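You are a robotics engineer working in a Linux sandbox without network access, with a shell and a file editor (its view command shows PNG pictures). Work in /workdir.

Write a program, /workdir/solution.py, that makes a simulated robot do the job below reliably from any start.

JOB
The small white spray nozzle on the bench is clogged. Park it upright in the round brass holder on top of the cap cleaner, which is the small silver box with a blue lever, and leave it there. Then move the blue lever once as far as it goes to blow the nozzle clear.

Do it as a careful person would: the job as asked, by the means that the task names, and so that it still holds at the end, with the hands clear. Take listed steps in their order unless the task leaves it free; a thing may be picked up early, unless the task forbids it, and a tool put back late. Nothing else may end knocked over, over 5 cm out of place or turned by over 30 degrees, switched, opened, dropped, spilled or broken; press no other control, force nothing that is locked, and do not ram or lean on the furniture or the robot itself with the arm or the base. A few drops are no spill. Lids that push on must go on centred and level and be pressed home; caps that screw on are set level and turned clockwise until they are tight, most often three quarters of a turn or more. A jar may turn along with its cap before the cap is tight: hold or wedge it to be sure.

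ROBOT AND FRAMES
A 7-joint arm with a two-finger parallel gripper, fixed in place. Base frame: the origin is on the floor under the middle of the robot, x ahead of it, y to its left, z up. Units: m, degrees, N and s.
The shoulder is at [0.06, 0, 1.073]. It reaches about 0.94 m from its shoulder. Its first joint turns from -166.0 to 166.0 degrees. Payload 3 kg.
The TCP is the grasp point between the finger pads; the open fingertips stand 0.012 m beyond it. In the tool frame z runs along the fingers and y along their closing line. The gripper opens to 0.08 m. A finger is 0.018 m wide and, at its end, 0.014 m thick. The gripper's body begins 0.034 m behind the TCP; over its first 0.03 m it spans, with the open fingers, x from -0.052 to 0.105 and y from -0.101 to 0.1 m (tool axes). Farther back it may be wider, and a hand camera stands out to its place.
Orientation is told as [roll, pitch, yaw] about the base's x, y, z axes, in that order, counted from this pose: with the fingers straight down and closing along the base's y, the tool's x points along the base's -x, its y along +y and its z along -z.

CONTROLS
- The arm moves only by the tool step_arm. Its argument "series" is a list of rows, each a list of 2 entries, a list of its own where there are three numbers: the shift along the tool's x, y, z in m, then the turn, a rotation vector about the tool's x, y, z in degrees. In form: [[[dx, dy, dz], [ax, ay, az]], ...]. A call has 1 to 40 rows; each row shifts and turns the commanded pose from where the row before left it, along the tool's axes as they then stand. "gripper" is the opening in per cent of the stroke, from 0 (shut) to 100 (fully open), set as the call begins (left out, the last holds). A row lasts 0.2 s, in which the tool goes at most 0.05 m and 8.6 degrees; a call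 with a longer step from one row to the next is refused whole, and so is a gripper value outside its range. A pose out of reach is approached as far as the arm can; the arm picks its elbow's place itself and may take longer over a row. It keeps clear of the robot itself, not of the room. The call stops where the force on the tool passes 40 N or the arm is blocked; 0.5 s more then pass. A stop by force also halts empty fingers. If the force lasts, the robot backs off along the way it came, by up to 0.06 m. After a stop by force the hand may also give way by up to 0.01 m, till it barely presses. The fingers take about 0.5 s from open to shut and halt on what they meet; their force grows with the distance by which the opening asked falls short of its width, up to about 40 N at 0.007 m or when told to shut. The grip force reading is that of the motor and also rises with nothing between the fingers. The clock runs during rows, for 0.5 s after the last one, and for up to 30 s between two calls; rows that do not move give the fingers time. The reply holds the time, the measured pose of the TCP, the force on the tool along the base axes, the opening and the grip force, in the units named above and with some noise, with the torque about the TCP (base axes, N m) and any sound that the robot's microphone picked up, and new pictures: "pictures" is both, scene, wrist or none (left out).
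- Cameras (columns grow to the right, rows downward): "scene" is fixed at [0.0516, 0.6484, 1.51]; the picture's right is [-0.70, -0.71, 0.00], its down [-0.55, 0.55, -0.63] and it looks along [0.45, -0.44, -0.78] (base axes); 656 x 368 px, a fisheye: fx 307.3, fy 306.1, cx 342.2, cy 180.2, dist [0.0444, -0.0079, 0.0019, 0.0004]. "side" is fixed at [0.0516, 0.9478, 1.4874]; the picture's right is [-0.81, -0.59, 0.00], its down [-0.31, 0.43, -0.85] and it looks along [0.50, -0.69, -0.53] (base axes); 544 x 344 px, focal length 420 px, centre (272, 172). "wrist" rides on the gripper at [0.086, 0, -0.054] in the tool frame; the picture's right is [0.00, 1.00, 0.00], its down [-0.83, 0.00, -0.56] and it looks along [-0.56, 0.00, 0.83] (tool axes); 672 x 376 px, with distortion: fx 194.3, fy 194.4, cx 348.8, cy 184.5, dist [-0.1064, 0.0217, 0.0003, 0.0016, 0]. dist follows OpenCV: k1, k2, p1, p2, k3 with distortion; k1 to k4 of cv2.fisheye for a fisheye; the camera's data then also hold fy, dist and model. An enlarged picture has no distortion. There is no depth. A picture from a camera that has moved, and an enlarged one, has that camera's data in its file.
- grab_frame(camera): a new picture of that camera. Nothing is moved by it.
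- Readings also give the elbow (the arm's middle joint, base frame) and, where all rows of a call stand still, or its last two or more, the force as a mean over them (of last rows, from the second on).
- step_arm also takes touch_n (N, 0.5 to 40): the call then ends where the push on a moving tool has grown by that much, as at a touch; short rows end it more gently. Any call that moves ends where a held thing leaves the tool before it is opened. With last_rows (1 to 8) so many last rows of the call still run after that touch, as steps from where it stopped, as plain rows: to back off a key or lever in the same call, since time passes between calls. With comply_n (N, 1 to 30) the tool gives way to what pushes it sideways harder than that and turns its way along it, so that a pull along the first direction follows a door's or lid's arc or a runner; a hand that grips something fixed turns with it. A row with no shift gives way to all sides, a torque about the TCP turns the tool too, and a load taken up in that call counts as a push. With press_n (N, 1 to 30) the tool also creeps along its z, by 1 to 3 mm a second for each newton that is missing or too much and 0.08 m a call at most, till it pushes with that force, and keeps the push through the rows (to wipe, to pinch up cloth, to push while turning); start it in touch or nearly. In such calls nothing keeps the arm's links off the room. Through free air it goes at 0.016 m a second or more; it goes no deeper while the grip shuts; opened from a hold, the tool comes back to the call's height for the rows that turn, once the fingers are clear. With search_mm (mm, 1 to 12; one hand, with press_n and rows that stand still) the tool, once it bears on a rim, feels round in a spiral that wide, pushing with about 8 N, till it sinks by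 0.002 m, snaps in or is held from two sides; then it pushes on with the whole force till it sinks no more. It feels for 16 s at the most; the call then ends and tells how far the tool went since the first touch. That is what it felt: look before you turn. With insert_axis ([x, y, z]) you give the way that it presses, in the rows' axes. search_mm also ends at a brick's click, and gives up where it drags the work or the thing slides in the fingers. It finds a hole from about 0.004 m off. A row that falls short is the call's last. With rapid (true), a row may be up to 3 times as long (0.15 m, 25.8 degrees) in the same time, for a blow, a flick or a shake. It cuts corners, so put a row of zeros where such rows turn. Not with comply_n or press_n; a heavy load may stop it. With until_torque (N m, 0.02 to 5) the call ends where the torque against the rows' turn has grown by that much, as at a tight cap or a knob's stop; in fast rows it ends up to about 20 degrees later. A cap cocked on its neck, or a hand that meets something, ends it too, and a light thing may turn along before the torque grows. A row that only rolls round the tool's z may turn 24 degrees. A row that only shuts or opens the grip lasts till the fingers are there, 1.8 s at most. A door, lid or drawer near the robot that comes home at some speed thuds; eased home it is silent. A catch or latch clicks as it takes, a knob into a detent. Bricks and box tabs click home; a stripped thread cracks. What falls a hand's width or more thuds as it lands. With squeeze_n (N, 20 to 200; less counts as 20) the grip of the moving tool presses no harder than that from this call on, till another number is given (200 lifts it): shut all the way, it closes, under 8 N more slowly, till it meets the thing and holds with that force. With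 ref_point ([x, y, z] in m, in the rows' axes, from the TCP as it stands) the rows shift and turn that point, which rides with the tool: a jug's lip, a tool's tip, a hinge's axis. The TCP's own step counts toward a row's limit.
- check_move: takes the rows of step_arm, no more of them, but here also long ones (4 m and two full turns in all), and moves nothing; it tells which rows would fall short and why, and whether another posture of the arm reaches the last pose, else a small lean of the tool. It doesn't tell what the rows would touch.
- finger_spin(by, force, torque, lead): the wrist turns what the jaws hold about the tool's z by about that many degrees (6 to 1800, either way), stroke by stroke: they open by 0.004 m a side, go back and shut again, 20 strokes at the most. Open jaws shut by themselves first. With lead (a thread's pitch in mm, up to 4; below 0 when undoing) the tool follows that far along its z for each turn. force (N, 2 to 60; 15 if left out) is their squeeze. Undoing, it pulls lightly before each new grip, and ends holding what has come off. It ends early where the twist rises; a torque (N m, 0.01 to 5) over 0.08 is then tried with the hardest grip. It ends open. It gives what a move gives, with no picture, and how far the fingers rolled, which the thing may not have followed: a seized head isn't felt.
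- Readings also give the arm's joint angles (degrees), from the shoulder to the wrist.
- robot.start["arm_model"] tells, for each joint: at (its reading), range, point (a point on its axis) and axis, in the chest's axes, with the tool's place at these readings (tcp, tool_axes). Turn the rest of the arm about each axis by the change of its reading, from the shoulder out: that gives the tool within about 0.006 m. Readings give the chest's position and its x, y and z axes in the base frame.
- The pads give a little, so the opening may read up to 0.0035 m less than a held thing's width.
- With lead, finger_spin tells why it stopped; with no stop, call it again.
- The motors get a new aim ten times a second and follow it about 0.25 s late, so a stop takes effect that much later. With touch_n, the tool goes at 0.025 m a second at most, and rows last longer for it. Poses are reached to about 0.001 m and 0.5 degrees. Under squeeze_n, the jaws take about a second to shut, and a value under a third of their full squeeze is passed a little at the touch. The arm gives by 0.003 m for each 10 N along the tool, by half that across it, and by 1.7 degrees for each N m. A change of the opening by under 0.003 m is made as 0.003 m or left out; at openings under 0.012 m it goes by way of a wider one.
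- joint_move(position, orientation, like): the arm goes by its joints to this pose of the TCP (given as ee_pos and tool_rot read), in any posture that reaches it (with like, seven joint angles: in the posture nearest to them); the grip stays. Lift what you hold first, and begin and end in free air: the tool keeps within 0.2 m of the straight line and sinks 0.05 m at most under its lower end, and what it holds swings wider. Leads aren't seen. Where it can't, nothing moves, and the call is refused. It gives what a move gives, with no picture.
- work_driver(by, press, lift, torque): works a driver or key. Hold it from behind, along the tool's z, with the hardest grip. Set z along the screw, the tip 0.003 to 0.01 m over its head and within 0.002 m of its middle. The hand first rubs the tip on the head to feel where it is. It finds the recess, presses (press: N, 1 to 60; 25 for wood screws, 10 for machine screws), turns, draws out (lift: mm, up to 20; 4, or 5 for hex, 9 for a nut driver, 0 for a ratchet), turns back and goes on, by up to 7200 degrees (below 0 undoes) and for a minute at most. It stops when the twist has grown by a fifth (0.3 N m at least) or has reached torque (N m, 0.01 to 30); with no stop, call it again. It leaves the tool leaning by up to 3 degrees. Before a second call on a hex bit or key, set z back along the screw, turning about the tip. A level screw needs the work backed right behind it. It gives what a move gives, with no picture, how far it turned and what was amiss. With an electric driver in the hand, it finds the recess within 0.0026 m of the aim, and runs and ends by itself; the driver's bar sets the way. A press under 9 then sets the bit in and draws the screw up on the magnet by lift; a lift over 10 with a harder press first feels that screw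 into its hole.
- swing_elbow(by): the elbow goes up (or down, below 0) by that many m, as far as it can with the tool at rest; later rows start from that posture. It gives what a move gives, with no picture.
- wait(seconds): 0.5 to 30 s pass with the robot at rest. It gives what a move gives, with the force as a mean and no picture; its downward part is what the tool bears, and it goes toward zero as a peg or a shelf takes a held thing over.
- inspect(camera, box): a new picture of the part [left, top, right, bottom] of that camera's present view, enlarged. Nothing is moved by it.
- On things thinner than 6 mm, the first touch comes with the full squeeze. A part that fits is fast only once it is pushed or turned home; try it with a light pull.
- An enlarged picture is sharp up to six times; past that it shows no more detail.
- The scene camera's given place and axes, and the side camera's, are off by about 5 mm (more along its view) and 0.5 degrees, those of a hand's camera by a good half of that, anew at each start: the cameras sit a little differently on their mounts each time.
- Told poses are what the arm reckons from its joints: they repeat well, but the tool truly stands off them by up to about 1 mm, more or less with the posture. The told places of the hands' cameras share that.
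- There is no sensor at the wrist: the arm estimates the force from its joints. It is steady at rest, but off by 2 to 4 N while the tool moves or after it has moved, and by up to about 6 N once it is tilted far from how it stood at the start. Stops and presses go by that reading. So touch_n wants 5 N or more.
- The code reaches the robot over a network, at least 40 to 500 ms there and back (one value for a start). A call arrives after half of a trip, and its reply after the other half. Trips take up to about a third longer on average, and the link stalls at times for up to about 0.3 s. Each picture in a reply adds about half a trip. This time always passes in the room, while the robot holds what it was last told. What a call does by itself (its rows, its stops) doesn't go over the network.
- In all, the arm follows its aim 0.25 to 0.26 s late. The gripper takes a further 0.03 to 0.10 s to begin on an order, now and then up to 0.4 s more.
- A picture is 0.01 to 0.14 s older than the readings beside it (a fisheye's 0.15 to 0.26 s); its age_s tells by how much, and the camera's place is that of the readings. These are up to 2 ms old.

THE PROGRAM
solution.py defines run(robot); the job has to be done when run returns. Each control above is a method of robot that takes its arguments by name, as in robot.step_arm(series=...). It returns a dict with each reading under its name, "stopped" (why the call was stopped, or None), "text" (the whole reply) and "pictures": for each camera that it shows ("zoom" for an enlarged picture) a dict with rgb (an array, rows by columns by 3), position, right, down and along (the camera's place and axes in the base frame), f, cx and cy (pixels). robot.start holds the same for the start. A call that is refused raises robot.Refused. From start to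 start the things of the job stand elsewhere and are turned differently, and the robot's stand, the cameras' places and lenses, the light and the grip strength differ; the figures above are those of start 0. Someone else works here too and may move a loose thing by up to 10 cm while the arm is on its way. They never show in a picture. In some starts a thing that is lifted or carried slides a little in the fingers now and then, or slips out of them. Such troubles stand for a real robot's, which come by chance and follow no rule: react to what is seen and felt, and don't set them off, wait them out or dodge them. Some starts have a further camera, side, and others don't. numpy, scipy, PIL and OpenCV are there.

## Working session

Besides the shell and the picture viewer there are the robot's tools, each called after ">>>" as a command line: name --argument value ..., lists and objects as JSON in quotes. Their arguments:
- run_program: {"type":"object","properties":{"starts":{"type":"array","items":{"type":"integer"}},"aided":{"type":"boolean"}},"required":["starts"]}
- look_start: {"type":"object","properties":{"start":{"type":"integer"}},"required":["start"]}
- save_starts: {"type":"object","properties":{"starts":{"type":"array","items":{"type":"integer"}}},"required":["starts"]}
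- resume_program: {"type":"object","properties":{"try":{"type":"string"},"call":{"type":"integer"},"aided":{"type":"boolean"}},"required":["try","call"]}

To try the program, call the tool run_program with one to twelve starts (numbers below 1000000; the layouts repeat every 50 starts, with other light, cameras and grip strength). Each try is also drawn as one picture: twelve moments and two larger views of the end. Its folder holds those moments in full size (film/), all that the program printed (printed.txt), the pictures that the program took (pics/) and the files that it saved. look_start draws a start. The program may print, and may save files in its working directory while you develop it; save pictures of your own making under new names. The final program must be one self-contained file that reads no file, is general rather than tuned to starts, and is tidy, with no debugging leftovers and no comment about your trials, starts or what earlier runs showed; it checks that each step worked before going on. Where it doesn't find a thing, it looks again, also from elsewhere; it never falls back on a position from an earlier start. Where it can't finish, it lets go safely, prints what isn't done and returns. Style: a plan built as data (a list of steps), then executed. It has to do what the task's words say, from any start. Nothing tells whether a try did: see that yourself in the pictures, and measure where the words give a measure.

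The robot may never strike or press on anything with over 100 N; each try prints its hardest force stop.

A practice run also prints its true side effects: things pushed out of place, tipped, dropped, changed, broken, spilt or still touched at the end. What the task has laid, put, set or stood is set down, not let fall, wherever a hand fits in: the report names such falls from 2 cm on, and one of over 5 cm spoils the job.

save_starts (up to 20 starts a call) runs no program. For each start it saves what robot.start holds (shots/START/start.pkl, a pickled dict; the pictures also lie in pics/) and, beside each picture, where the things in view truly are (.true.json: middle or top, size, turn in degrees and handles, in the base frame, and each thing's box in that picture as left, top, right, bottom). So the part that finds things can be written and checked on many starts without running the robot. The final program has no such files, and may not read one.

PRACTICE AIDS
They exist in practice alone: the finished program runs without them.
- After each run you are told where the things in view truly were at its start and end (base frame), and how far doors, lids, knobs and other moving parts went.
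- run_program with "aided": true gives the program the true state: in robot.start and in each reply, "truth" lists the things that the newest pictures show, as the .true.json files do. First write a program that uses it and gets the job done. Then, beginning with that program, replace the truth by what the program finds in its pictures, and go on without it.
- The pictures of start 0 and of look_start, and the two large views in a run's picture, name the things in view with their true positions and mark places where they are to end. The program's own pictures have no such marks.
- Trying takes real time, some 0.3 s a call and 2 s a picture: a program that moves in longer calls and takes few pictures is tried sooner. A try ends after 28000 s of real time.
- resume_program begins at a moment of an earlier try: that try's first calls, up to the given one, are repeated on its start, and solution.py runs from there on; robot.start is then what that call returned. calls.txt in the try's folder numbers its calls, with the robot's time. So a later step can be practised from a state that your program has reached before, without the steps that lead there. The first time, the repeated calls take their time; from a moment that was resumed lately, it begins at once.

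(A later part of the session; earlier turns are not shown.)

```bash
cd /workdir; wc -l dev/parts/*; cat dev/parts/00_head.py dev/parts/10_core.py dev/parts/60_arm.py
```

```text
    7 dev/parts/00_head.py
  180 dev/parts/10_core.py
   41 dev/parts/20_calib.py
  108 dev/parts/30_cleaner.py
  200 dev/parts/40_map.py
  134 dev/parts/50_nozzle.py
  229 dev/parts/60_arm.py
  444 dev/parts/70_job.py
   49 dev/parts/80_plan.py
  102 dev/parts/90_dev.py
 1494 total
"""Park the clogged spray nozzle in the cap cleaner's holder and move the cleaner's lever once to its stop.

All is found with the hand camera: the cleaner by its plate, holder and lever, the room over the bench from
wide views, the nozzle by its outline and its red outlet. The steps are listed in PLAN at the end.
"""
from collections import namedtuple

import numpy as np
import cv2
from scipy import ndimage, optimize
from scipy.spatial.transform import Rotation

UP = np.array([0.0, 0.0, 1.0])
STROKE, PICK_GAP = 0.08, 0.026


class Trouble(Exception):
    """A step did not work; the plan may try again."""


# ---------------------------------------------------------------- geometry

def unit(v):
    return v / np.linalg.norm(v, axis=-1, keepdims=True)


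def heading(degrees):
    a = np.radians(degrees)
    return np.stack([np.cos(a), np.sin(a), 0 * a], -1)


def bearing(v):
    return float(np.degrees(np.arctan2(v[1], v[0])))


def wrap(degrees):
    return (degrees + 180) % 360 - 180


def ring(centre, axis, radius, count=24):
    a = unit(np.cross(axis, [0.37, 0.61, 0.7]))
    t = np.linspace(0, 2 * np.pi, count, endpoint=False)[:, None]
    return centre + radius * (np.cos(t) * a + np.sin(t) * np.cross(axis, a))


def lattice(*axes):
    return np.stack(np.meshgrid(*axes, indexing="ij"), -1).reshape(-1, len(axes)).astype(float)


# ---------------------------------------------------------------- pictures

CAMERA_EYE = np.array([0.086, 0.0, -0.054])
CAMERA_AXES = np.array([[0.0, 1.0, 0.0], [-0.827, 0.0, -0.562], [-0.562, 0.0, 0.827]])


class View:
    """A picture of the hand camera. The mount corrects the camera's told place: a shift (m) and a
    turn about the TCP (degrees), both in the camera's axes."""

    def __init__(self, picture, mount=np.zeros(6)):
        self.picture = picture
        self.rgb = np.asarray(picture["rgb"], np.uint8)
        told = np.array([picture["right"], picture["down"], picture["along"]], float)
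        self.tool = told.T @ CAMERA_AXES
        self.tcp = np.array(picture["position"], float) - self.tool @ CAMERA_EYE
        self.axes = Rotation.from_rotvec(mount[3:], degrees=True).as_matrix().T @ told
        self.eye = self.tcp + (CAMERA_AXES @ CAMERA_EYE + mount[:3]) @ self.axes
        self.focal = np.array([picture["f"], picture.get("fy", picture["f"])], float)
        self.centre = np.array([picture["cx"], picture["cy"]], float) - 0.5
        self.dist = picture.get("dist")
        self.size = np.array(self.rgb.shape[1::-1])

    def slopes(self, points):
        local = (points - self.eye) @ self.axes.T
        return local[..., :2] / np.maximum(local[..., 2:], 1e-6)

    def project(self, points):
        xy = np.clip(self.slopes(points), -50, 50)
        if self.dist is not None:
            k1, k2, p1, p2 = self.dist[:4]
            x, y = xy[..., 0], xy[..., 1]
            r = x * x + y * y
            gain = 1 + k1 * r + k2 * r * r
            xy = np.stack([x * gain + 2 * p1 * x * y + p2 * (r + 2 * x * x),
                           y * gain + 2 * p2 * x * y + p1 * (r + 2 * y * y)], -1)
        return xy * self.focal + self.centre

    def rays(self, pixels):
        xy = (np.asarray(pixels, float).reshape(-1, 1, 2) - self.centre) / self.focal
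        if self.dist is not None:
            xy = cv2.undistortPoints(xy, np.eye(3), np.array(self.dist, float))
        return np.c_[xy[:, 0], np.ones(len(xy))] @ self.axes

    def on_level(self, pixels, z):
        rays = self.rays(pixels)
        return self.eye + rays * ((z - self.eye[2]) / np.minimum(rays[:, 2:], -1e-3))

    def scale(self, point):
        """Pixels per metre at that point."""
        return self.focal[0] / max((point - self.eye) @ self.axes[2], 1e-3)

    def holds(self, pixels, border=0):
        return np.all((pixels >= border) & (pixels <= self.size - 1 - border), -1)

    def logs(self, blur):
        return np.log(cv2.GaussianBlur(self.rgb.astype(np.float32), (0, 0), blur) + 12)

    def without_hand(self, image):
        """The image with its border and the robot's own open hand masked out."""
        grid = lattice(range(self.size[1]), range(self.size[0]))[:, ::-1]
        side, low = np.abs((grid[:, 0] - self.centre[0]) / self.focal[0]), (grid[:, 1] - self.centre[1]) / self.focal[1]
        hidden = ~self.holds(grid, 2) | (low > 0.66) | ((low > 0.24) & (side > 0.3) & (side < 0.42 + 0.8 * low))
        return np.where(hidden.reshape(*image.shape[:2], 1), np.nan, image).astype(np.float32)


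def sample(image, pixels):
    flat = np.clip(pixels, -1e4, 1e4).astype(np.float32).reshape(-1, 2)
    rows = np.resize(flat, (len(flat) // 1024 + 1, 1024, 2))
    out = cv2.remap(image, rows, None, cv2.INTER_LINEAR, borderMode=cv2.BORDER_REPLICATE)
    return out.reshape(-1, *image.shape[2:])[:len(flat)].reshape(pixels.shape[:-1] + image.shape[2:])


def outline(pixels, count):
    """Evenly spread points and outward normals on the convex outline of these pixels."""
    hull = cv2.convexHull(pixels.astype(np.float32))[:, 0].astype(float)
    sides = np.roll(hull, -1, 0) - hull
    lengths = np.linalg.norm(sides, axis=1) + 1e-9
    ends = np.cumsum(lengths)
    at = (np.arange(count) + 0.5) / count * ends[-1]
    i = np.searchsorted(ends, at)
    along = sides[i] / lengths[i, None]
    return hull[i] + along * (at - ends[i] + lengths[i])[:, None], np.c_[along[:, 1], -along[:, 0]]


def edge_strength(logs, points, normals, offsets, colour):
    """The step in colour across an outline, at offsets (pixels) along its normals."""
    at = points[:, None] + normals[:, None] * np.asarray(offsets, float)[None, :, None]
    step = sample(logs, at - 1.5 * normals[:, None]) - sample(logs, at + 1.5 * normals[:, None])
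    return np.linalg.norm(step, axis=-1) / 3 ** 0.5 if colour is None else np.maximum(step @ colour, 0)


def fit_outlines(views, model, guess, leeway, reaches, faint=0.08):
    """Fit a model to the edges in the views.

    model(values, view) lists convex parts as (corners, colour, number of probes); colour weighs the
    channels that are stronger inside the part, None takes any edge. Each reach (m) is one round of
    searching. Returns the values and, for each view and part, the share of the outline that was found.
    """
    guess, leeway = np.array(guess, float), np.array(leeway, float)
    logs = [view.logs(1.0) for view in views]
    values = guess

    def probe(reach):
        found = []
        for view, image in zip(views, logs):
            found.append([])
            for corners, colour, count in model(values, view):
                scale = view.scale(corners.mean(0))
                points, normals = outline(view.project(corners), count)
                span = max(reach * scale, 1.5)
                offsets = np.linspace(-span, span, 2 * int(2 * span) + 1)
                strength = edge_strength(image, points, normals, offsets, colour)
                peaks = (strength[:, 1:-1] >= strength[:, :-2]) & (strength[:, 1:-1] >= strength[:, 2:])
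                strength, offsets = strength[:, 1:-1] * peaks, offsets[1:-1]
                best = np.argmax(strength / (strength + faint) * (1 - 0.5 * (offsets / span) ** 2), 1)
                seen = view.holds(points, 3)
                weight = np.clip(strength[np.arange(count), best] / faint - 0.5, 0, 1) * seen
                found[-1].append((normals, np.sum(points * normals, 1) + offsets[best], weight, scale, seen))
        return found

    for reach in reaches:
        found = probe(reach)

        def misfit(step):
            trial = guess + step * leeway
            out = [step]
            for view, parts in zip(views, found):
                for (corners, _, _), (normals, edge, weight, scale, _) in zip(model(trial, view), parts):
                    gap = ((view.project(corners) @ normals.T).max(0) - edge) / scale / (0.3 * reach)
                    out.append(2 * weight * np.sign(gap) * np.sqrt(np.log1p(gap ** 2)))
            return np.concatenate(out)

        step = optimize.least_squares(misfit, (values - guess) / leeway, diff_step=None, max_nfev=12).x
        values = guess + step * leeway
    shares = [[weight.sum() / max(seen.sum(), len(seen) / 3) for _, _, weight, _, seen in parts]
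              for parts in probe(reaches[-1] * 0.6)]
    return values, shares


# ---------------------------------------------------------------- the arm

STILL = [[0, 0, 0], [0, 0, 0]]


class Arm:
    """Moves the tool through poses, foresees the joints on the way, and takes pictures."""

    def __init__(self, robot):
        self.robot = robot
        model = robot.start["arm_model"]
        chest, axes = np.array(robot.start["chest position"]), np.array(robot.start["chest axes"])
        self.rest, self.limits = np.radians(model["at"]), np.radians(model["range"])
        self.pivots, self.axles = chest + model["point"] @ axes, unit(model["axis"] @ axes)
        self.rest_tcp, self.rest_axes = chest + model["tcp"] @ axes, (model["tool_axes"] @ axes).T
        self.shoulder = self.pivots[1]
        self.mount = np.zeros(6)
        self.trail = []
        self.note(robot.start, self.unwrap(180.0, self.rest_tcp))
        self.home, self.home_joints = self.pose, self.joints

    def note(self, reply, azimuth):
        self.joints = np.radians(reply["joint angles"])
        self.gap = reply["finger_gap"]
        self.axes = Rotation.from_euler("xyz", reply["tool_rot"], degrees=True).as_matrix() @ np.diag([-1, 1, -1])
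        self.pose = np.r_[reply["ee_pos"], azimuth + wrap(bearing(self.axes[:, 1]) + 90 - azimuth),
                          np.degrees(np.arctan2(self.axes[2, 0], -self.axes[2, 2]))]

    def unwrap(self, azimuth, place):
        """The same azimuth, counted so that the last joint is nearest to the middle of its range."""
        centre = bearing(place[:3] - self.shoulder) + 180 - np.degrees(self.limits[6].mean())
        return centre + wrap(azimuth - centre)

    def forward(self, joints):
        turn, shift, pivots, axles = np.eye(3), np.zeros(3), [], []
        turns = Rotation.from_rotvec(self.axles * (joints - self.rest)[:, None]).as_matrix()
        for pivot, axle, own in zip(self.pivots, self.axles, turns):
            pivots.append(turn @ pivot + shift)
            axles.append(turn @ axle)
            turn, shift = turn @ own, shift + turn @ (pivot - own @ pivot)
        return turn @ self.rest_tcp + shift, turn @ self.rest_axes, np.array(pivots), np.array(axles)

    def can_follow(self, waypoints, joints):
        """Whether this path stays in the arm's easy reach, begun with these joints."""
        poses = spread(waypoints, 0.04)
        low, high = self.limits[:, 0] + np.radians(6), self.limits[:, 1] - np.radians(6)
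        low[[3, 5]] = np.radians((34, 14))
        low, high = np.minimum(low, joints - 0.03), np.maximum(high, joints + 0.03)
        for pose, axes in zip(poses, tool_axes(poses)):
            for _ in range(6):
                tcp, now, pivots, axles = self.forward(joints)
                miss = np.r_[pose[:3] - tcp, Rotation.from_matrix(axes @ now.T).as_rotvec()]
                jacobian = np.vstack([np.cross(axles, tcp - pivots).T, axles.T])
                joints = joints + jacobian.T @ np.linalg.solve(jacobian @ jacobian.T + 1e-4 * np.eye(6), miss)
                if np.linalg.norm(miss[:3]) < 0.004:
                    break
            if np.linalg.norm(miss[:3]) > 0.004 or not between(joints, low, high):
                return False
        return True

    def forearm(self, poses):
        """About where the wrist and the near end of the forearm lie at these poses."""
        along = tool_axes(poses)[..., 2]
        flange = poses[..., :3] - 0.21 * along
        back = unit(self.shoulder + 0.25 * UP - flange)
        left = unit(np.cross(along, back))
        wrist = flange + 0.088 * np.cross(left, along)
        return np.stack([wrist, wrist + 0.07 * left, wrist + 0.13 * back + 0.04 * left], -2)

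    def neutral(self, pose):
        """A pose in the middle of the arm's reach, on the way to this one."""
        return np.r_[self.shoulder + 0.42 * heading(bearing(pose[:3] - self.shoulder)) + 0.12 * UP, pose[3], 0]

    def reaches(self, *poses):
        return self.can_follow([self.home, self.neutral(poses[0]), *poses], self.home_joints)

    def follow(self, waypoints, step=0.04, **options):
        """Go through the waypoints and come to rest. Returns why the arm stopped short, or None."""
        poses = spread([self.pose, *waypoints], step)[1:]
        for first in range(0, len(poses), 38):
            part = poses[first:first + 38]
            rows, place, axes = [], self.pose[:3], self.axes
            for pose, goal in zip(part, tool_axes(part)):
                rows.append([((pose[:3] - place) @ axes).tolist(),
                             Rotation.from_matrix(axes.T @ goal).as_rotvec(degrees=True).tolist()])
                place, axes = pose[:3], goal
            passed = np.vstack([self.pose, part])
            reply = self.robot.step_arm(series=rows + [STILL] * 2, pictures="none", **options)
            axes = Rotation.from_euler("xyz", reply["tool_rot"], degrees=True).as_matrix() @ np.diag([-1, 1, -1])
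            reached = int(np.argmin(np.linalg.norm(passed[:, :3] - reply["ee_pos"], axis=1)
                                    + 0.1 * np.linalg.norm(tool_axes(passed) - axes, axis=(1, 2))))
            self.note(reply, passed[reached, 3])
            self.trail += list(passed[:reached])
            if reply["stopped"] or effort(self.pose - part[-1]) > 0.012:
                return (reply["stopped"] or "the pose is out of reach").split(";")[0]
        return None

    def go(self, waypoints, step=0.04, **options):
        stopped = self.follow(waypoints, step, **options)
        if stopped:
            raise Trouble(stopped)

    def settle(self, pose):
        """Go the last few millimetres to a pose."""
        for _ in range(3):
            if np.linalg.norm(self.pose[:3] - pose[:3]) > 0.0005:
                self.go([pose], 0.004)

    def back_off(self, length):
        """Go back by this much along the way that the arm came."""
        way = []
        while self.trail and effort(self.pose - (way or [self.pose])[-1]) < length:
            way.append(self.trail.pop())
        trail, self.trail = self.trail, []
        self.follow(way, 0.01)
        self.trail = trail

    def raise_elbow(self):
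        """Bring the elbow back up where it has sunk to one side."""
        elbow, wrist = self.forward(self.joints)[2][[3, 5]] - self.shoulder
        line = unit(wrist)
        out = elbow - (elbow @ line) * line
        sunk = np.linalg.norm(out) * np.hypot(*line[:2]) - out[2]
        if sunk > 0.03:
            self.note(self.robot.swing_elbow(by=float(sunk)), self.pose[3])

    def grip(self, gap, **options):
        reply = self.robot.step_arm(series=[STILL] * 7, gripper=100 * gap / STROKE, pictures="none", **options)
        self.note(reply, self.pose[3])

    def open(self, gap):
        if abs(self.gap - gap) > 0.003:
            self.grip(gap)

    def wide(self):
        return View(self.robot.grab_frame(camera="wrist")["pictures"]["wrist"], self.mount)

    def close(self, place, width):
        """An enlarged view that is about width (m) high at this place."""
        lens = View(dict(self.robot.start["pictures"]["wrist"], position=self.pose[:3] + self.axes @ CAMERA_EYE,
                         **dict(zip(("right", "down", "along"), CAMERA_AXES @ self.axes.T))), self.mount)
        half = np.clip(0.5 * width * lens.scale(place), 32, 150) * lens.size / lens.size[1]
        pixel = np.clip(lens.project(place), half + 1, lens.size - half - 1)
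        box = [int(v) for v in (*(pixel - half), *(pixel + half))]
        return View(self.robot.inspect(camera="wrist", box=box)["pictures"]["zoom"], self.mount)


# ---------------------------------------------------------------- ways over the bench

EXITS = np.vstack([UP, *(heading(np.arange(0, 360, 30)) * np.cos(a) + UP * np.sin(a) for a in np.radians((18, 42, 66)))])
EXITS = np.pad(np.vstack([length * EXITS for length in (0.03, 0.07, 0.13)]), ((0, 0), (0, 2)))


def strain(room):
    """By how many times a way with so little room counts as longer."""
    return 3 * (np.maximum(0.025 - room, 0) / 0.01) ** 2 + 8000 * np.maximum(0.002 - room, 0)


class Planner:
    """Finds ways for the hand with this opening, low ones where it carries a load."""

    def __init__(self, arm, bench, gap, load=None):
        self.arm, self.bench, self.gap, self.load = arm, bench, gap, load
        self.random = np.random.default_rng(len(arm.trail))

    def room(self, poses):
        return np.minimum(self.bench.room(poses, self.gap, self.load),
                          self.bench.distance(self.arm.forearm(poses)).min(-1) - 0.055)

    def rate(self, paths, count=10):
        """The cost of each path of waypoints, and the least room on it."""
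        legs = np.diff(paths, axis=1)
        poses = paths[:, :-1, None] + legs[:, :, None] * np.linspace(0.5 / count, 1, count)[:, None]
        room, local = self.room(poses), self.bench.local(poses[..., :3])
        stretch = np.linalg.norm(poses[..., :3] - 0.21 * tool_axes(poses)[..., 2] - self.arm.shoulder, axis=-1)
        ends = stretch[:, [0, -1], [0, -1]].max(1)[:, None, None]
        price = 1 + strain(room) + 200 * (np.maximum(stretch - np.maximum(ends, 0.7), 0) + np.maximum(0.3 - stretch, 0))
        price += 400 * np.maximum(0.04 - local[..., 2], 0)
        if self.load is not None:
            price += 25 * local[..., 2] + 40 * np.maximum(self.bench.front + 0.09 - local[..., 1], 0)
        return (price.mean(2) * effort(legs)).sum(1), room.min((1, 2))

    def exits(self, pose):
        """Poses to which the hand can back out of this one, the best first, and the least room on the way to each."""
        costs, rooms = self.rate(np.stack(np.broadcast_arrays(pose, pose + EXITS), 1), 8)
        order = np.argsort(costs + 0.08 * strain(self.room(pose + EXITS)))
        return pose + EXITS[order], rooms[order]

    def way(self, goal):
        """Waypoints from where the arm is to the goal."""
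        start, paths = self.arm.pose, []
        floor = min(*self.room(np.array([start, goal])), 0.006) - 0.006
        for first, last in [(start, goal), *zip(self.exits(start)[0][:3], self.exits(goal)[0][:3])]:
            for height in (0, 0.07, 0.12, 0.18, 0.25, 0.32):
                tops = np.array([first, last])
                tops[:, 2] = np.maximum(tops[:, 2], self.bench.origin[2] + height)
                centre = tops.mean(0)
                for via in (centre, (centre + self.arm.neutral(centre)) / 2):
                    paths.append([start, first, tops[0], via, tops[1], last, goal])
        paths = np.array(paths)
        costs, rooms = self.rate(paths)
        for size in np.geomspace(0.08, 0.008, 14):
            moved = self.random.random((24, 7, 1)) < np.r_[0, [0.4] * 5, 0][:, None]
            trials = paths[np.argmin(costs)] + moved * size * self.random.normal(0, (1, 1, 1, 400, 150), (24, 1, 5))
            paths, costs, rooms = (np.concatenate(pair) for pair in zip((paths, costs, rooms), (trials, *self.rate(trials))))
        order = np.argsort(costs)
        for i in [*order[:60:12], *order[order < 48]]:
            if rooms[i] >= floor and self.arm.can_follow(paths[i], self.arm.joints):
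                return paths[i]
        self.bench.snags.append(goal)
        raise Trouble("there is no free way")

    def travel(self, goal):
        """Go to the goal: briskly in the open, slowly and ready to stop at a touch where it is tight."""
        way = self.way(goal)
        tight = np.array([self.room(spread(leg, 0.01, 4)).min() < 0.013 for leg in zip(way, way[1:])])
        for run in np.split(np.arange(len(tight)), 1 + np.flatnonzero(np.diff(tight))):
            if tight[run[0]]:
                stopped = self.arm.follow(way[run + 1], 0.005, touch_n=9)
            else:
                stopped = self.arm.follow(way[run + 1], 0.03 if self.load is None else 0.02)
            if stopped and abs(self.arm.gap - self.gap) > 0.005:
                raise Trouble("the nozzle slipped out of the fingers")
            if stopped:
                self.bench.snags.append(self.arm.pose)
                self.arm.back_off(0.02)
                raise Trouble(stopped)
```

```bash
cd /workdir; cat dev/parts/70_job.py dev/parts/80_plan.py
```

```text
# ---------------------------------------------------------------- the job

SQUEEZE, HOVER = 30, 0.012
HAND_TILTS = np.array([-28, -20, -10, 0, 10, 18, 25, 30, 35, 40, 47])
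SIDESTEPS = (0, 0.014, -0.014, 0.027, -0.027)
DOCK_AZIMUTH, DOCK_TILTS = 46, (33, 41)
SEAT = 0.0651

Nozzle = namedtuple("Nozzle", "centre top")
Grasp = namedtuple("Grasp", "cost pose gap moves")


def moves_left(rise):
    """The moves that a nozzle still needs once it is let go with its top rising by this much (the sine), and
    by how many degrees it falls over first."""
    slope = np.degrees(np.arcsin(np.clip(rise, -1, 1)))
    return 2 - np.round(slope / 90), np.abs(slope - 90 * np.round(slope / 90))


def best_release(tops):
    """For nozzles held with their tops along these tool directions: the tilt at which to set each down, and the
    moves it then needs, with a fraction added for the fall."""
    moves, fall = moves_left(tops[:, :1] * np.sin(np.radians(HAND_TILTS)) - tops[:, 2:] * np.cos(np.radians(HAND_TILTS)))
    moves = moves + fall / 60 + 9 * (fall > 27) + np.abs(HAND_TILTS - 15) / 1000
    return HAND_TILTS[np.argmin(moves, 1)], moves.min(1)


class Job:
    """What is known about the bench so far, and the steps of the job."""

    def __init__(self, robot):
        self.arm = Arm(robot)
        self.cleaner = self.bench = self.rim = None
        self.nozzle = self.last_seen = self.missed_at = self.grasp = self.load = None
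        self.views, self.spots, self.clutter, self.corners = [], [], [], []
        self.handled = self.lever_moved = self.stop_felt = False

    def planner(self):
        return Planner(self.arm, self.bench, self.arm.gap, None if self.load is None else self.load.centre)

    def over_cleaner(self, along, back, height, azimuth, tilt, reach):
        """A pose in the cleaner's frame, drawn in to this reach."""
        offset = placed(np.array([[along, back, 0.0]]), self.cleaner)[0] - self.arm.shoulder
        offset[:2] *= min(1, reach / np.linalg.norm(offset[:2]))
        place = self.arm.shoulder + offset + height * UP
        radial = bearing(offset)
        return np.r_[place, min(radial + wrap(self.cleaner[3] + 90 - radial) + azimuth - 90, radial + 355), tilt]

    def swing_to(self, pose):
        """Go to a pose high over the bench, round the robot rather than across it."""
        radial = bearing(self.arm.pose[:3] - self.arm.shoulder)
        share = np.linspace(0, 1, 6)[1:]
        way = self.arm.pose + share[:, None] * (pose - self.arm.pose)
        radii = np.linalg.norm((np.array([self.arm.pose[:3], pose[:3]]) - self.arm.shoulder)[:, :2], axis=1)
        arc = heading(radial + share * (bearing(pose[:3] - self.arm.shoulder) - radial))
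        way[:, :2] = (self.arm.shoulder + np.interp(share, (0, 1), radii)[:, None] * arc)[:, :2]
        self.arm.go(way)

    # ------------------------------------------------------------ getting to know the bench

    def find_cleaner(self):
        arm = self.arm
        arm.open(STROKE)
        offset = arm.home[:3] - arm.shoulder
        for swing in (0, 40, 80, -40, -80):
            place = arm.shoulder + Rotation.from_rotvec(swing * UP, degrees=True).apply(offset)
            views = []
            for spin in (120, 180, 240):
                self.swing_to(np.r_[place, bearing(place - arm.shoulder) + spin, 0])
                views.append(arm.wide().picture)
            arm.mount = np.r_[camera_shift(views, arm.gap)[0], 0, 0, 0]
            self.cleaner, match = spot_cleaner([View(picture, arm.mount) for picture in views])
            if match > 0.3:
                self.swing_to(self.over_cleaner(0, -0.17, 0.32, 270, 0, 0.62))
                views = [arm.wide(), arm.close(self.cleaner[:3] + 0.04 * UP, 0.3)]
                self.cleaner, _, share = fit_cleaner(views, spot_cleaner(views[:1])[0], 0.01)
                if share > 0.35:
                    return
        raise Trouble("the cap cleaner is not in sight")

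    def survey(self):
        """Wide views of the bench from above its front and its middle, and close views of the cleaner."""
        wide, close = [], []
        stations = [(along, -0.17, 0.32, 270, 0, 0.62) for along in (0.33, 0.11, -0.11, -0.33)]
        stations += [(along, -0.03, 0.32, 450, 20, 0.7) for along in (-0.27, -0.09, 0.09, 0.27)]
        for station in stations:
            self.swing_to(self.over_cleaner(*station))
            wide.append(self.arm.wide())
            if abs(station[0]) < 0.2:
                close.append(self.arm.close(self.cleaner[:3] + 0.04 * UP, 0.27))
        self.swing_to(self.over_cleaner(-0.03, -0.03, 0.32, 408, 30, 0.75))
        self.arm.go([self.over_cleaner(-0.03, -0.03, 0.24, 408, 30, 0.78)])
        return wide + [self.arm.wide()], close + [self.arm.close(self.cleaner[:3] + 0.04 * UP, 0.27)]

    def map_bench(self):
        wide, close = self.survey()
        self.cleaner, turn, share = fit_cleaner(close + wide, self.cleaner, 0.15)
        if share < 0.35:
            raise Trouble("the cap cleaner's outline is unclear")
        self.arm.mount[3:] += turn
        self.views = [View(view.picture, self.arm.mount) for view in wide]
        self.bench = Bench(self.cleaner)
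        self.bench.measure(self.views)
        self.clutter = list(self.bench.world(PLATE_BOLTS))
        self.spots = self.white_things(self.views)
        self.clutter, self.spots = self.clutter + self.spots, self.spots[:8]

    def dock_pose(self, tilt, height):
        """The hand over the holder with its fingertips this high over the rim."""
        place = self.rim + (height + fingertip_drop(tilt)) * UP
        return np.r_[place, self.arm.unwrap(self.bench.yaw + DOCK_AZIMUTH, place), tilt]

    def seat(self):
        """The middle of a nozzle that stands in the holder."""
        return self.rim + (SEAT + NOZZLE_HALF - CUP_RIM) * UP

    def measure_holder(self):
        self.rim = self.bench.world(CUP_RIM * UP)
        pose = self.dock_pose(35, 0)
        self.arm.open(PICK_GAP)
        self.planner().travel(shifted(pose, -0.06 * tool_axes(pose)[:, 2]))
        rim, share = fit_cup(self.arm.close(self.rim, 0.06), self.rim)
        if share < 0.6:
            raise Trouble("the holder's rim is unclear")
        self.rim = rim

    # ------------------------------------------------------------ finding the nozzle

    def white_things(self, views):
        """Places where the views show something small and white on the bench or on the cleaner, the likeliest
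        first; what has been there before is less likely."""
        spots = []
        for level, low, high in ((0.011, (-0.62, self.bench.front - 0.01), (0.62, 0.35)),
                                 (HOUSING[1][2] + 0.011, HOUSING[0][:2], HOUSING[1][:2])):
            for place, score in white_spots(views, self.bench.origin[2] + level):
                if between(self.bench.local(place)[:2], low, high):
                    known = sum(np.linalg.norm(place - old) < 0.012 for old in self.clutter)
                    spots.append((score * 0.4 ** known, place))
        return [place for _, place in sorted(spots, key=lambda spot: -spot[0])]

    def look_at(self, place, wish, distances=(0.16, 0.21, 0.27, 0.33)):
        """Go where the camera has a clear view of the place; wish(rays) is what each line of sight costs."""
        arm = self.arm
        options = lattice(np.arange(0, 360, 15), (-15, 0, 18, 35), distances)
        poses = np.c_[np.zeros((len(options), 3)), arm.unwrap(options[:, 0], place), options[:, 1]]
        rays = tool_axes(poses) @ CAMERA_AXES[2]
        eyes = place - rays * options[:, 2:]
        poses[:, :3] = eyes - tool_axes(poses) @ CAMERA_EYE
        costs = (3 * options[:, 2] + 0.7 * effort(poses - arm.pose) + 2 * ~self.bench.in_sight(eyes, place)
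                 + 0.1 * strain(Planner(arm, self.bench, STROKE).room(poses) - 0.01) + wish(rays))
        for i in np.argsort(costs)[:300]:
            if arm.reaches(poses[i]):
                self.planner().travel(poses[i])
                return arm.raise_elbow()
        raise Trouble("the place cannot be seen from within reach")

    def examine(self, place):
        """The nozzle, if close views from two or three sides show it at this place."""
        views = []

        def new_side(rays):
            slant = np.degrees(np.arccos(np.clip(rays @ unit(place - views[0].eye), -1, 1)))
            return 0.05 * np.maximum(42 - slant, 0)

        for wish in (lambda rays: 1 + rays[:, 2], new_side):
            self.look_at(place, wish)
            self.arm.open(PICK_GAP)
            views.append(self.arm.close(place, 0.06))
        centre, axis, match = max(find_pose(views, place), key=lambda fit: fit[2])
        outlets = find_outlet(views, centre, axis)
        red, out = max(outlets.values(), key=lambda outlet: outlet[0])
        if match + min(red, 0.2) < 0.62 or abs(centre[2] - place[2]) > 0.014:
            return None
        standing = abs(axis[2]) > 0.7
        if self.handled and abs(outlets[1][0] - outlets[-1][0]) < 0.2 and out is not None:
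            self.look_at(centre, lambda rays: 2 + 2 * rays @ out)
            views.append(self.arm.close(centre, 0.04))
            outlets = find_outlet(views[-1:], centre, axis)
        sign = 1 if outlets[1][0] + 0.12 * standing >= outlets[-1][0] else -1
        return Nozzle(centre, sign * axis)

    def suspects(self):
        """Places where the nozzle may be: where it was, what is known, then what new views show."""
        if self.last_seen is not None:
            yield self.last_seen
        for search in ("known", "near", "all over"):
            if search == "near" and self.last_seen is not None:
                self.spots = self.white_things(self.look_round(self.last_seen, 3))[:3]
            elif search == "all over":
                self.clear_hand()
                self.arm.open(STROKE)
                self.spots = self.white_things(self.survey()[0])[:8]
            while self.spots:
                yield self.spots.pop(0)

    def look_round(self, place, count):
        """Wide views of this place and what is around it, from so many sides."""
        views = []

        def new_side(rays):
            return 1 + rays[:, 2] + sum(6 * np.maximum(rays @ view.axes[2] - 0.8, 0) for view in views)

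        for _ in range(count):
            self.look_at(place, new_side, (0.33, 0.38))
            self.arm.open(STROKE)
            views.append(self.arm.wide())
        return views

    def find_nozzle(self):
        self.nozzle = None
        for place in self.suspects():
            self.nozzle = self.examine(place)
            if self.nozzle:
                self.spots, self.last_seen = [], self.nozzle.centre
                self.clutter = [old for old in self.clutter if np.linalg.norm(old - self.nozzle.centre) > 0.015]
                return self.bench.vacate(self.nozzle.centre)
            if place is not self.last_seen:
                self.clutter.append(place)
        raise Trouble("the nozzle is not in sight")

    def is_parked(self):
        return bool(self.nozzle and self.load is None and self.nozzle.top[2] > 0.9
                    and between(self.nozzle.centre - self.seat(), -0.006, (0.006, 0.006, 0.0035)))

    # ------------------------------------------------------------ handling the nozzle

    def grasp_options(self, sidestep):
        """Poses at which the fingers stand on both sides of the nozzle, what each costs, and the moves it leaves."""
        centre, top = self.nozzle
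        standing = abs(top[2]) > 0.7
        azimuths = np.arange(0, 360, 5) if standing else bearing(top) + lattice(range(0, 360, 90), (-8, 0, 8)).sum(1)
        azimuths, tilts, shifts = lattice(azimuths, HAND_TILTS, (-0.003, 0, 0.003)).T
        ahead = heading(azimuths)
        tips = CUP_RIM - SEAT - NOZZLE_HALF if standing else 0.002 - NOZZLE_RADIUS
        places = (centre + (tips + fingertip_drop(tilts))[:, None] * UP + sidestep * heading(azimuths + 90)
                  + (shifts + 0.003 * ahead @ top)[:, None] * ahead)
        poses = np.c_[places, self.arm.unwrap(azimuths, centre), tilts]
        lean = np.abs(tilts - np.clip(tilts, *DOCK_TILTS))
        moves = np.where((top[2] > 0.7) & (lean < 9), lean / 20, best_release(top @ tool_axes(poses))[1])
        costs = (0.35 * moves + 40 * np.abs(shifts) + 0.1 * effort(poses - self.dock_pose(35, 0))
                 + 2 * abs(sidestep) ** 0.5 + 0.3 * np.abs(np.sin(2 * np.radians(azimuths - bearing(top)))) * (not standing))
        return poses, costs, moves.astype(int)

    def choose_grasp(self):
        """The grasp that leaves the fewest moves and has the most room. Where room is short the hand stands to one
        side, opened wider, and one finger slides the nozzle to the middle."""
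        best = Grasp(np.inf, None, None, None)
        for sidestep in SIDESTEPS:
            planner = Planner(self.arm, self.bench, PICK_GAP + 2 * abs(sidestep))
            poses, costs, moves = self.grasp_options(sidestep)
            if costs.min() > best.cost:
                break
            rooms = np.minimum(planner.room(poses), planner.room(shifted(poses, HOVER * UP)))
            for i in np.argsort(costs + 0.06 * strain(rooms))[:400]:
                if costs[i] + 0.06 * strain(rooms[i]) > best.cost or rooms[i] < -0.012:
                    break
                ways, least = planner.exits(shifted(poses[i], HOVER * UP))
                cost = costs[i] + 0.06 * strain(min(rooms[i], least[0]))
                if cost < best.cost and self.arm.reaches(ways[0], poses[i]):
                    best = Grasp(cost, poses[i], planner.gap, moves[i])
        return best

    def plan_grasp(self):
        """Choose the grasp; where it is tight, map that corner from more sides first."""
        grasp, centre = self.choose_grasp(), self.nozzle.centre
        tight = grasp.pose is None or self.bench.room(grasp.pose, grasp.gap) < 0.015
        if tight and all(np.linalg.norm(centre - corner) > 0.04 for corner in self.corners):
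            self.corners.append(centre)
            self.views += self.look_round(centre, 6)
            self.bench.measure(self.views)
            self.bench.vacate(centre)
            grasp = self.choose_grasp()
        if grasp.pose is None:
            raise Trouble("the hand has no room at the nozzle")
        return grasp

    def sighting(self, centre, top, span):
        """Where a close view shows the nozzle, within span of this place and on its level, or None."""
        view = self.arm.close(centre, 0.04)
        match, pixel = match_nozzle(view, centre, [top], span)[0]
        seen, _, share = fit_nozzle([view], view.on_level(pixel, centre[2])[0], top, (0.002, 0.002, 0.0002, 3, 2))
        return seen if (match + share) / 2 > 0.42 else None

    def check_place(self):
        """Where the nozzle is, as seen from right beside it. If it is hidden from here, the last measure stands."""
        centre, top = self.nozzle
        if not self.bench.in_sight(self.arm.pose[:3] + self.arm.axes @ CAMERA_EYE, centre):
            return centre
        seen = self.sighting(centre, top, 0.004)
        if seen is None and (self.missed_at is None or np.linalg.norm(self.missed_at - centre) > 0.003):
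            self.missed_at = centre
            raise Trouble("the nozzle is no longer where it was")
        return centre if seen is None else seen

    def take(self, grasp):
        """Close the fingers on the nozzle and lift it a little."""
        arm = self.arm
        arm.open(grasp.gap)
        self.planner().travel(shifted(grasp.pose, HOVER * UP))
        centre = self.check_place()
        pose, self.handled = shifted(grasp.pose, (centre - self.nozzle.centre) * (1, 1, 0)), True
        arm.settle(shifted(pose, HOVER * UP))
        if arm.follow([pose], 0.002, touch_n=7) and arm.pose[2] > pose[2] + 0.004:
            self.bench.snags.append(arm.pose)
            arm.back_off(HOVER)
            raise Trouble("the hand met something on its way down")
        arm.grip(0, squeeze_n=SQUEEZE)
        self.load = Nozzle((centre - arm.pose[:3]) @ arm.axes * (1, 0, 1), self.nozzle.top @ arm.axes)
        if not self.holds():
            raise Trouble("the fingers missed the nozzle")
        arm.go([shifted(arm.pose, HOVER * UP)], 0.004)
        self.check_load()

    def holds(self):
        return 0.01 < self.arm.gap < 0.021

    def check_load(self):
        """Look at how the nozzle sits in the fingers."""
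        arm = self.arm
        if not self.holds():
            raise Trouble("the nozzle slipped out of the fingers")
        seen = self.sighting(arm.pose[:3] + arm.axes @ self.load.centre, arm.axes @ self.load.top, 0.003)
        if seen is not None:
            self.load = Nozzle((seen - arm.pose[:3]) @ arm.axes, self.load.top)

    def lower_and_release(self, pose, slack):
        """Lower the nozzle from above this pose till it touches, within slack of it, then let go and rise."""
        arm = self.arm
        arm.follow([shifted(pose, -0.004 * UP)], 0.0012, touch_n=6)
        if not self.holds():
            raise Trouble("the nozzle slipped out of the fingers")
        if arm.pose[2] > pose[2] + slack:
            arm.go([shifted(arm.pose, 0.006 * UP)], 0.003)
            return False
        arm.grip(PICK_GAP)
        self.last_seen, self.load, self.nozzle = arm.pose[:3] + arm.axes @ self.load.centre, None, None
        arm.go([shifted(arm.pose, 0.016 * UP)], 0.004)
        return True

    def set_down(self):
        """Set the nozzle down on an open part of the bench, turned as far toward upright as the hand can."""
        arm, bench, planner = self.arm, self.bench, self.planner()
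        tilt = best_release(self.load.top[None])[0][0]
        axes = tool_axes(np.array([0, 0, 0, 0, tilt], float))
        rise = abs(axes[2] @ self.load.top)
        depth = NOZZLE_HALF * rise + 0.0065 * np.sqrt(max(1 - rise ** 2, 0)) - axes[2] @ self.load.centre
        cells = bench.cells[::4, ::4][ndimage.binary_erosion(bench.bare, iterations=3)[::4, ::4]]
        places = bench.world(cells + max(depth, fingertip_drop(tilt)) * UP)
        ready = self.dock_pose(35, 0) + np.pad(bench.world(cells + 0.006 * UP) - self.rim, ((0, 0), (0, 2)))
        costs = (np.linalg.norm(places - arm.pose[:3], axis=1) + np.linalg.norm(places - self.rim, axis=1)
                 + 12 * np.maximum(bench.front + 0.085 - cells[:, 1], 0) + 12 * np.maximum(0.08 - bench.distance(places), 0)
                 + 0.1 * strain(bench.room(ready, PICK_GAP)) + 3 * np.maximum(cells[:, 1], 0))
        index = lattice(np.argsort(costs)[:30], range(0, 360, 20))
        spots = index[:, 0].astype(int)
        poses = np.c_[places[spots], arm.unwrap(index[:, 1], arm.pose), np.full(len(spots), tilt)]
        costs = costs[spots] + 0.5 * effort(poses - arm.pose) + 0.1 * strain(planner.room(poses) - 0.01)
        for i in np.argsort(costs)[:150]:
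            if arm.reaches(poses[i]):
                planner.travel(shifted(poses[i], HOVER * UP))
                self.lower_and_release(poses[i], 2 * HOVER)
                return
        raise Trouble("there is no open place for the nozzle")

    def present_nozzle(self):
        """Move and turn the nozzle till it stands where the hand can take it straight to the holder."""
        for _ in range(5):
            self.grasp = self.plan_grasp()
            if self.grasp.moves == 0:
                return
            self.take(self.grasp)
            self.set_down()
            self.find_nozzle()
        raise Trouble("the nozzle does not stand free")

    def pick_up(self):
        self.take(self.grasp)

    def park(self):
        tilt = np.clip(self.arm.pose[4], *DOCK_TILTS)

        def seated():
            pose = self.dock_pose(tilt, 0)
            shift = self.seat() - pose[:3] - tool_axes(pose) @ self.load.centre
            return shifted(pose, np.maximum(shift, (-1, -1, 0)))

        self.planner().travel(shifted(seated(), HOVER * UP))
        for nudge in (np.zeros(3), *ring(np.zeros(3), UP, 0.0025, 4)):
            self.check_load()
            self.arm.settle(shifted(seated(), nudge + 0.009 * UP))
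            if self.lower_and_release(shifted(seated(), nudge), 0.0035):
                return
        raise Trouble("the nozzle does not go into the holder")

    def check_parked(self):
        self.handled = False
        self.nozzle = self.examine(self.seat())
        self.handled = True
        if not self.is_parked():
            raise Trouble("the nozzle does not stand in the holder")

    # ------------------------------------------------------------ the lever

    def at_lever(self, angle):
        """The pose at which the shut fingertips bear on the back of the lever's grip at this angle."""
        local = PIVOT + 0.115 * lever_line(angle) + 0.013 * lever_line(angle - 90) + (0, 0.008, 0.011)
        place = self.bench.world(local)
        return np.r_[place, self.arm.unwrap(self.bench.yaw + 270, place), 0]

    def work_lever(self):
        arm, end = self.arm, LEVER_REST + LEVER_TRAVEL
        arm.grip(0)
        self.planner().travel(shifted(self.at_lever(LEVER_REST - 10), 0.03 * UP))
        arm.settle(self.at_lever(LEVER_REST - 10))
        self.lever_moved = True
        arm.follow([self.at_lever(angle) for angle in np.arange(LEVER_REST - 8, end - 7, 2)], 0.005, touch_n=25)
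        arm.follow([self.at_lever(angle) for angle in np.arange(end - 7, end + 9, 0.8)], 0.005, touch_n=12)
        angles = np.arange(LEVER_REST - 10, end + 10, 0.25)
        angle = angles[np.argmin([effort(self.at_lever(angle) - arm.pose) for angle in angles])]
        for further in (1.25, 2, 2.75, 3.5):
            arm.follow([self.at_lever(angle + further)], 0.0005)
            push = np.dot(arm.robot.wait(seconds=1)["wrist_force"], lever_line(angle - 90) @ self.bench.axes)
            if push > 11:
                self.stop_felt = abs(angle - end) < 6
                break
        arm.go([self.at_lever(angle) for angle in np.arange(angle, LEVER_REST - 11, -2)], 0.005)
        arm.go([shifted(arm.pose, 0.04 * UP)], 0.02)

    def clear_hand(self):
        self.planner().travel(self.over_cleaner(0, -0.17, 0.3, 270, 0, 0.6))

    # ------------------------------------------------------------ when a step has failed

    def let_go(self):
        """Leave the hand empty and open: set a held nozzle down, and note where one that fell may be."""
        arm = self.arm
        if self.load is not None:
            arm.grip(0, squeeze_n=SQUEEZE)
            if self.holds():
                return self.set_down()
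            self.last_seen = np.r_[arm.pose[:2], self.bench.origin[2] + NOZZLE_HALF]
            self.load = self.nozzle = None
            arm.grip(PICK_GAP)


# ---------------------------------------------------------------- the plan

Step = namedtuple("Step", "aim action after_failure needless", defaults=[None])

PLAN = [
    Step("find the cap cleaner", Job.find_cleaner, Job.find_cleaner),
    Step("map the bench", Job.map_bench, Job.find_cleaner),
    Step("measure the holder", Job.measure_holder, Job.map_bench),
    Step("find the nozzle", Job.find_nozzle, Job.find_nozzle),
    Step("stand the nozzle where it can be taken", Job.present_nozzle, Job.find_nozzle, Job.is_parked),
    Step("pick up the nozzle", Job.pick_up, Job.find_nozzle, Job.is_parked),
    Step("park the nozzle in the holder", Job.park, Job.find_nozzle, Job.is_parked),
    Step("see that the nozzle stands in the holder", Job.check_parked, Job.find_nozzle),
    Step("move the lever once to its stop", Job.work_lever, Job.work_lever, lambda job: job.lever_moved),
    Step("see that the nozzle has stayed in the holder", Job.check_parked, Job.find_nozzle),
    Step("take the hand clear", Job.clear_hand, Job.clear_hand),
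]
MOST_FAILURES = 20


def attempt(robot, job, aim, action):
    try:
        action(job)
    except (Trouble, robot.Refused) as trouble:
        print(f"Could not {aim}: {trouble}.")
        return False
    return True


def run(robot):
    job, index, failures = Job(robot), 0, 0
    while index < len(PLAN) and failures < MOST_FAILURES:
        step = PLAN[index]
        if (step.needless and step.needless(job)) or attempt(robot, job, step.aim, step.action):
            index += 1
            continue
        failures += 1
        index = [other.action for other in PLAN].index(step.after_failure)
        any(attempt(robot, job, "let go safely", Job.let_go) for _ in range(3))
    if index < len(PLAN):
        if job.bench is not None:
            attempt(robot, job, "take the hand clear", Job.clear_hand)
        print("Not done: " + "; ".join(step.aim for step in PLAN[index:]) + ".")
    elif job.stop_felt:
        print("The nozzle stands in the holder and the lever has been moved once to its stop.")
    else:
        print("The nozzle stands in the holder. Not done: the lever was moved once, but its stop was not felt.")
```

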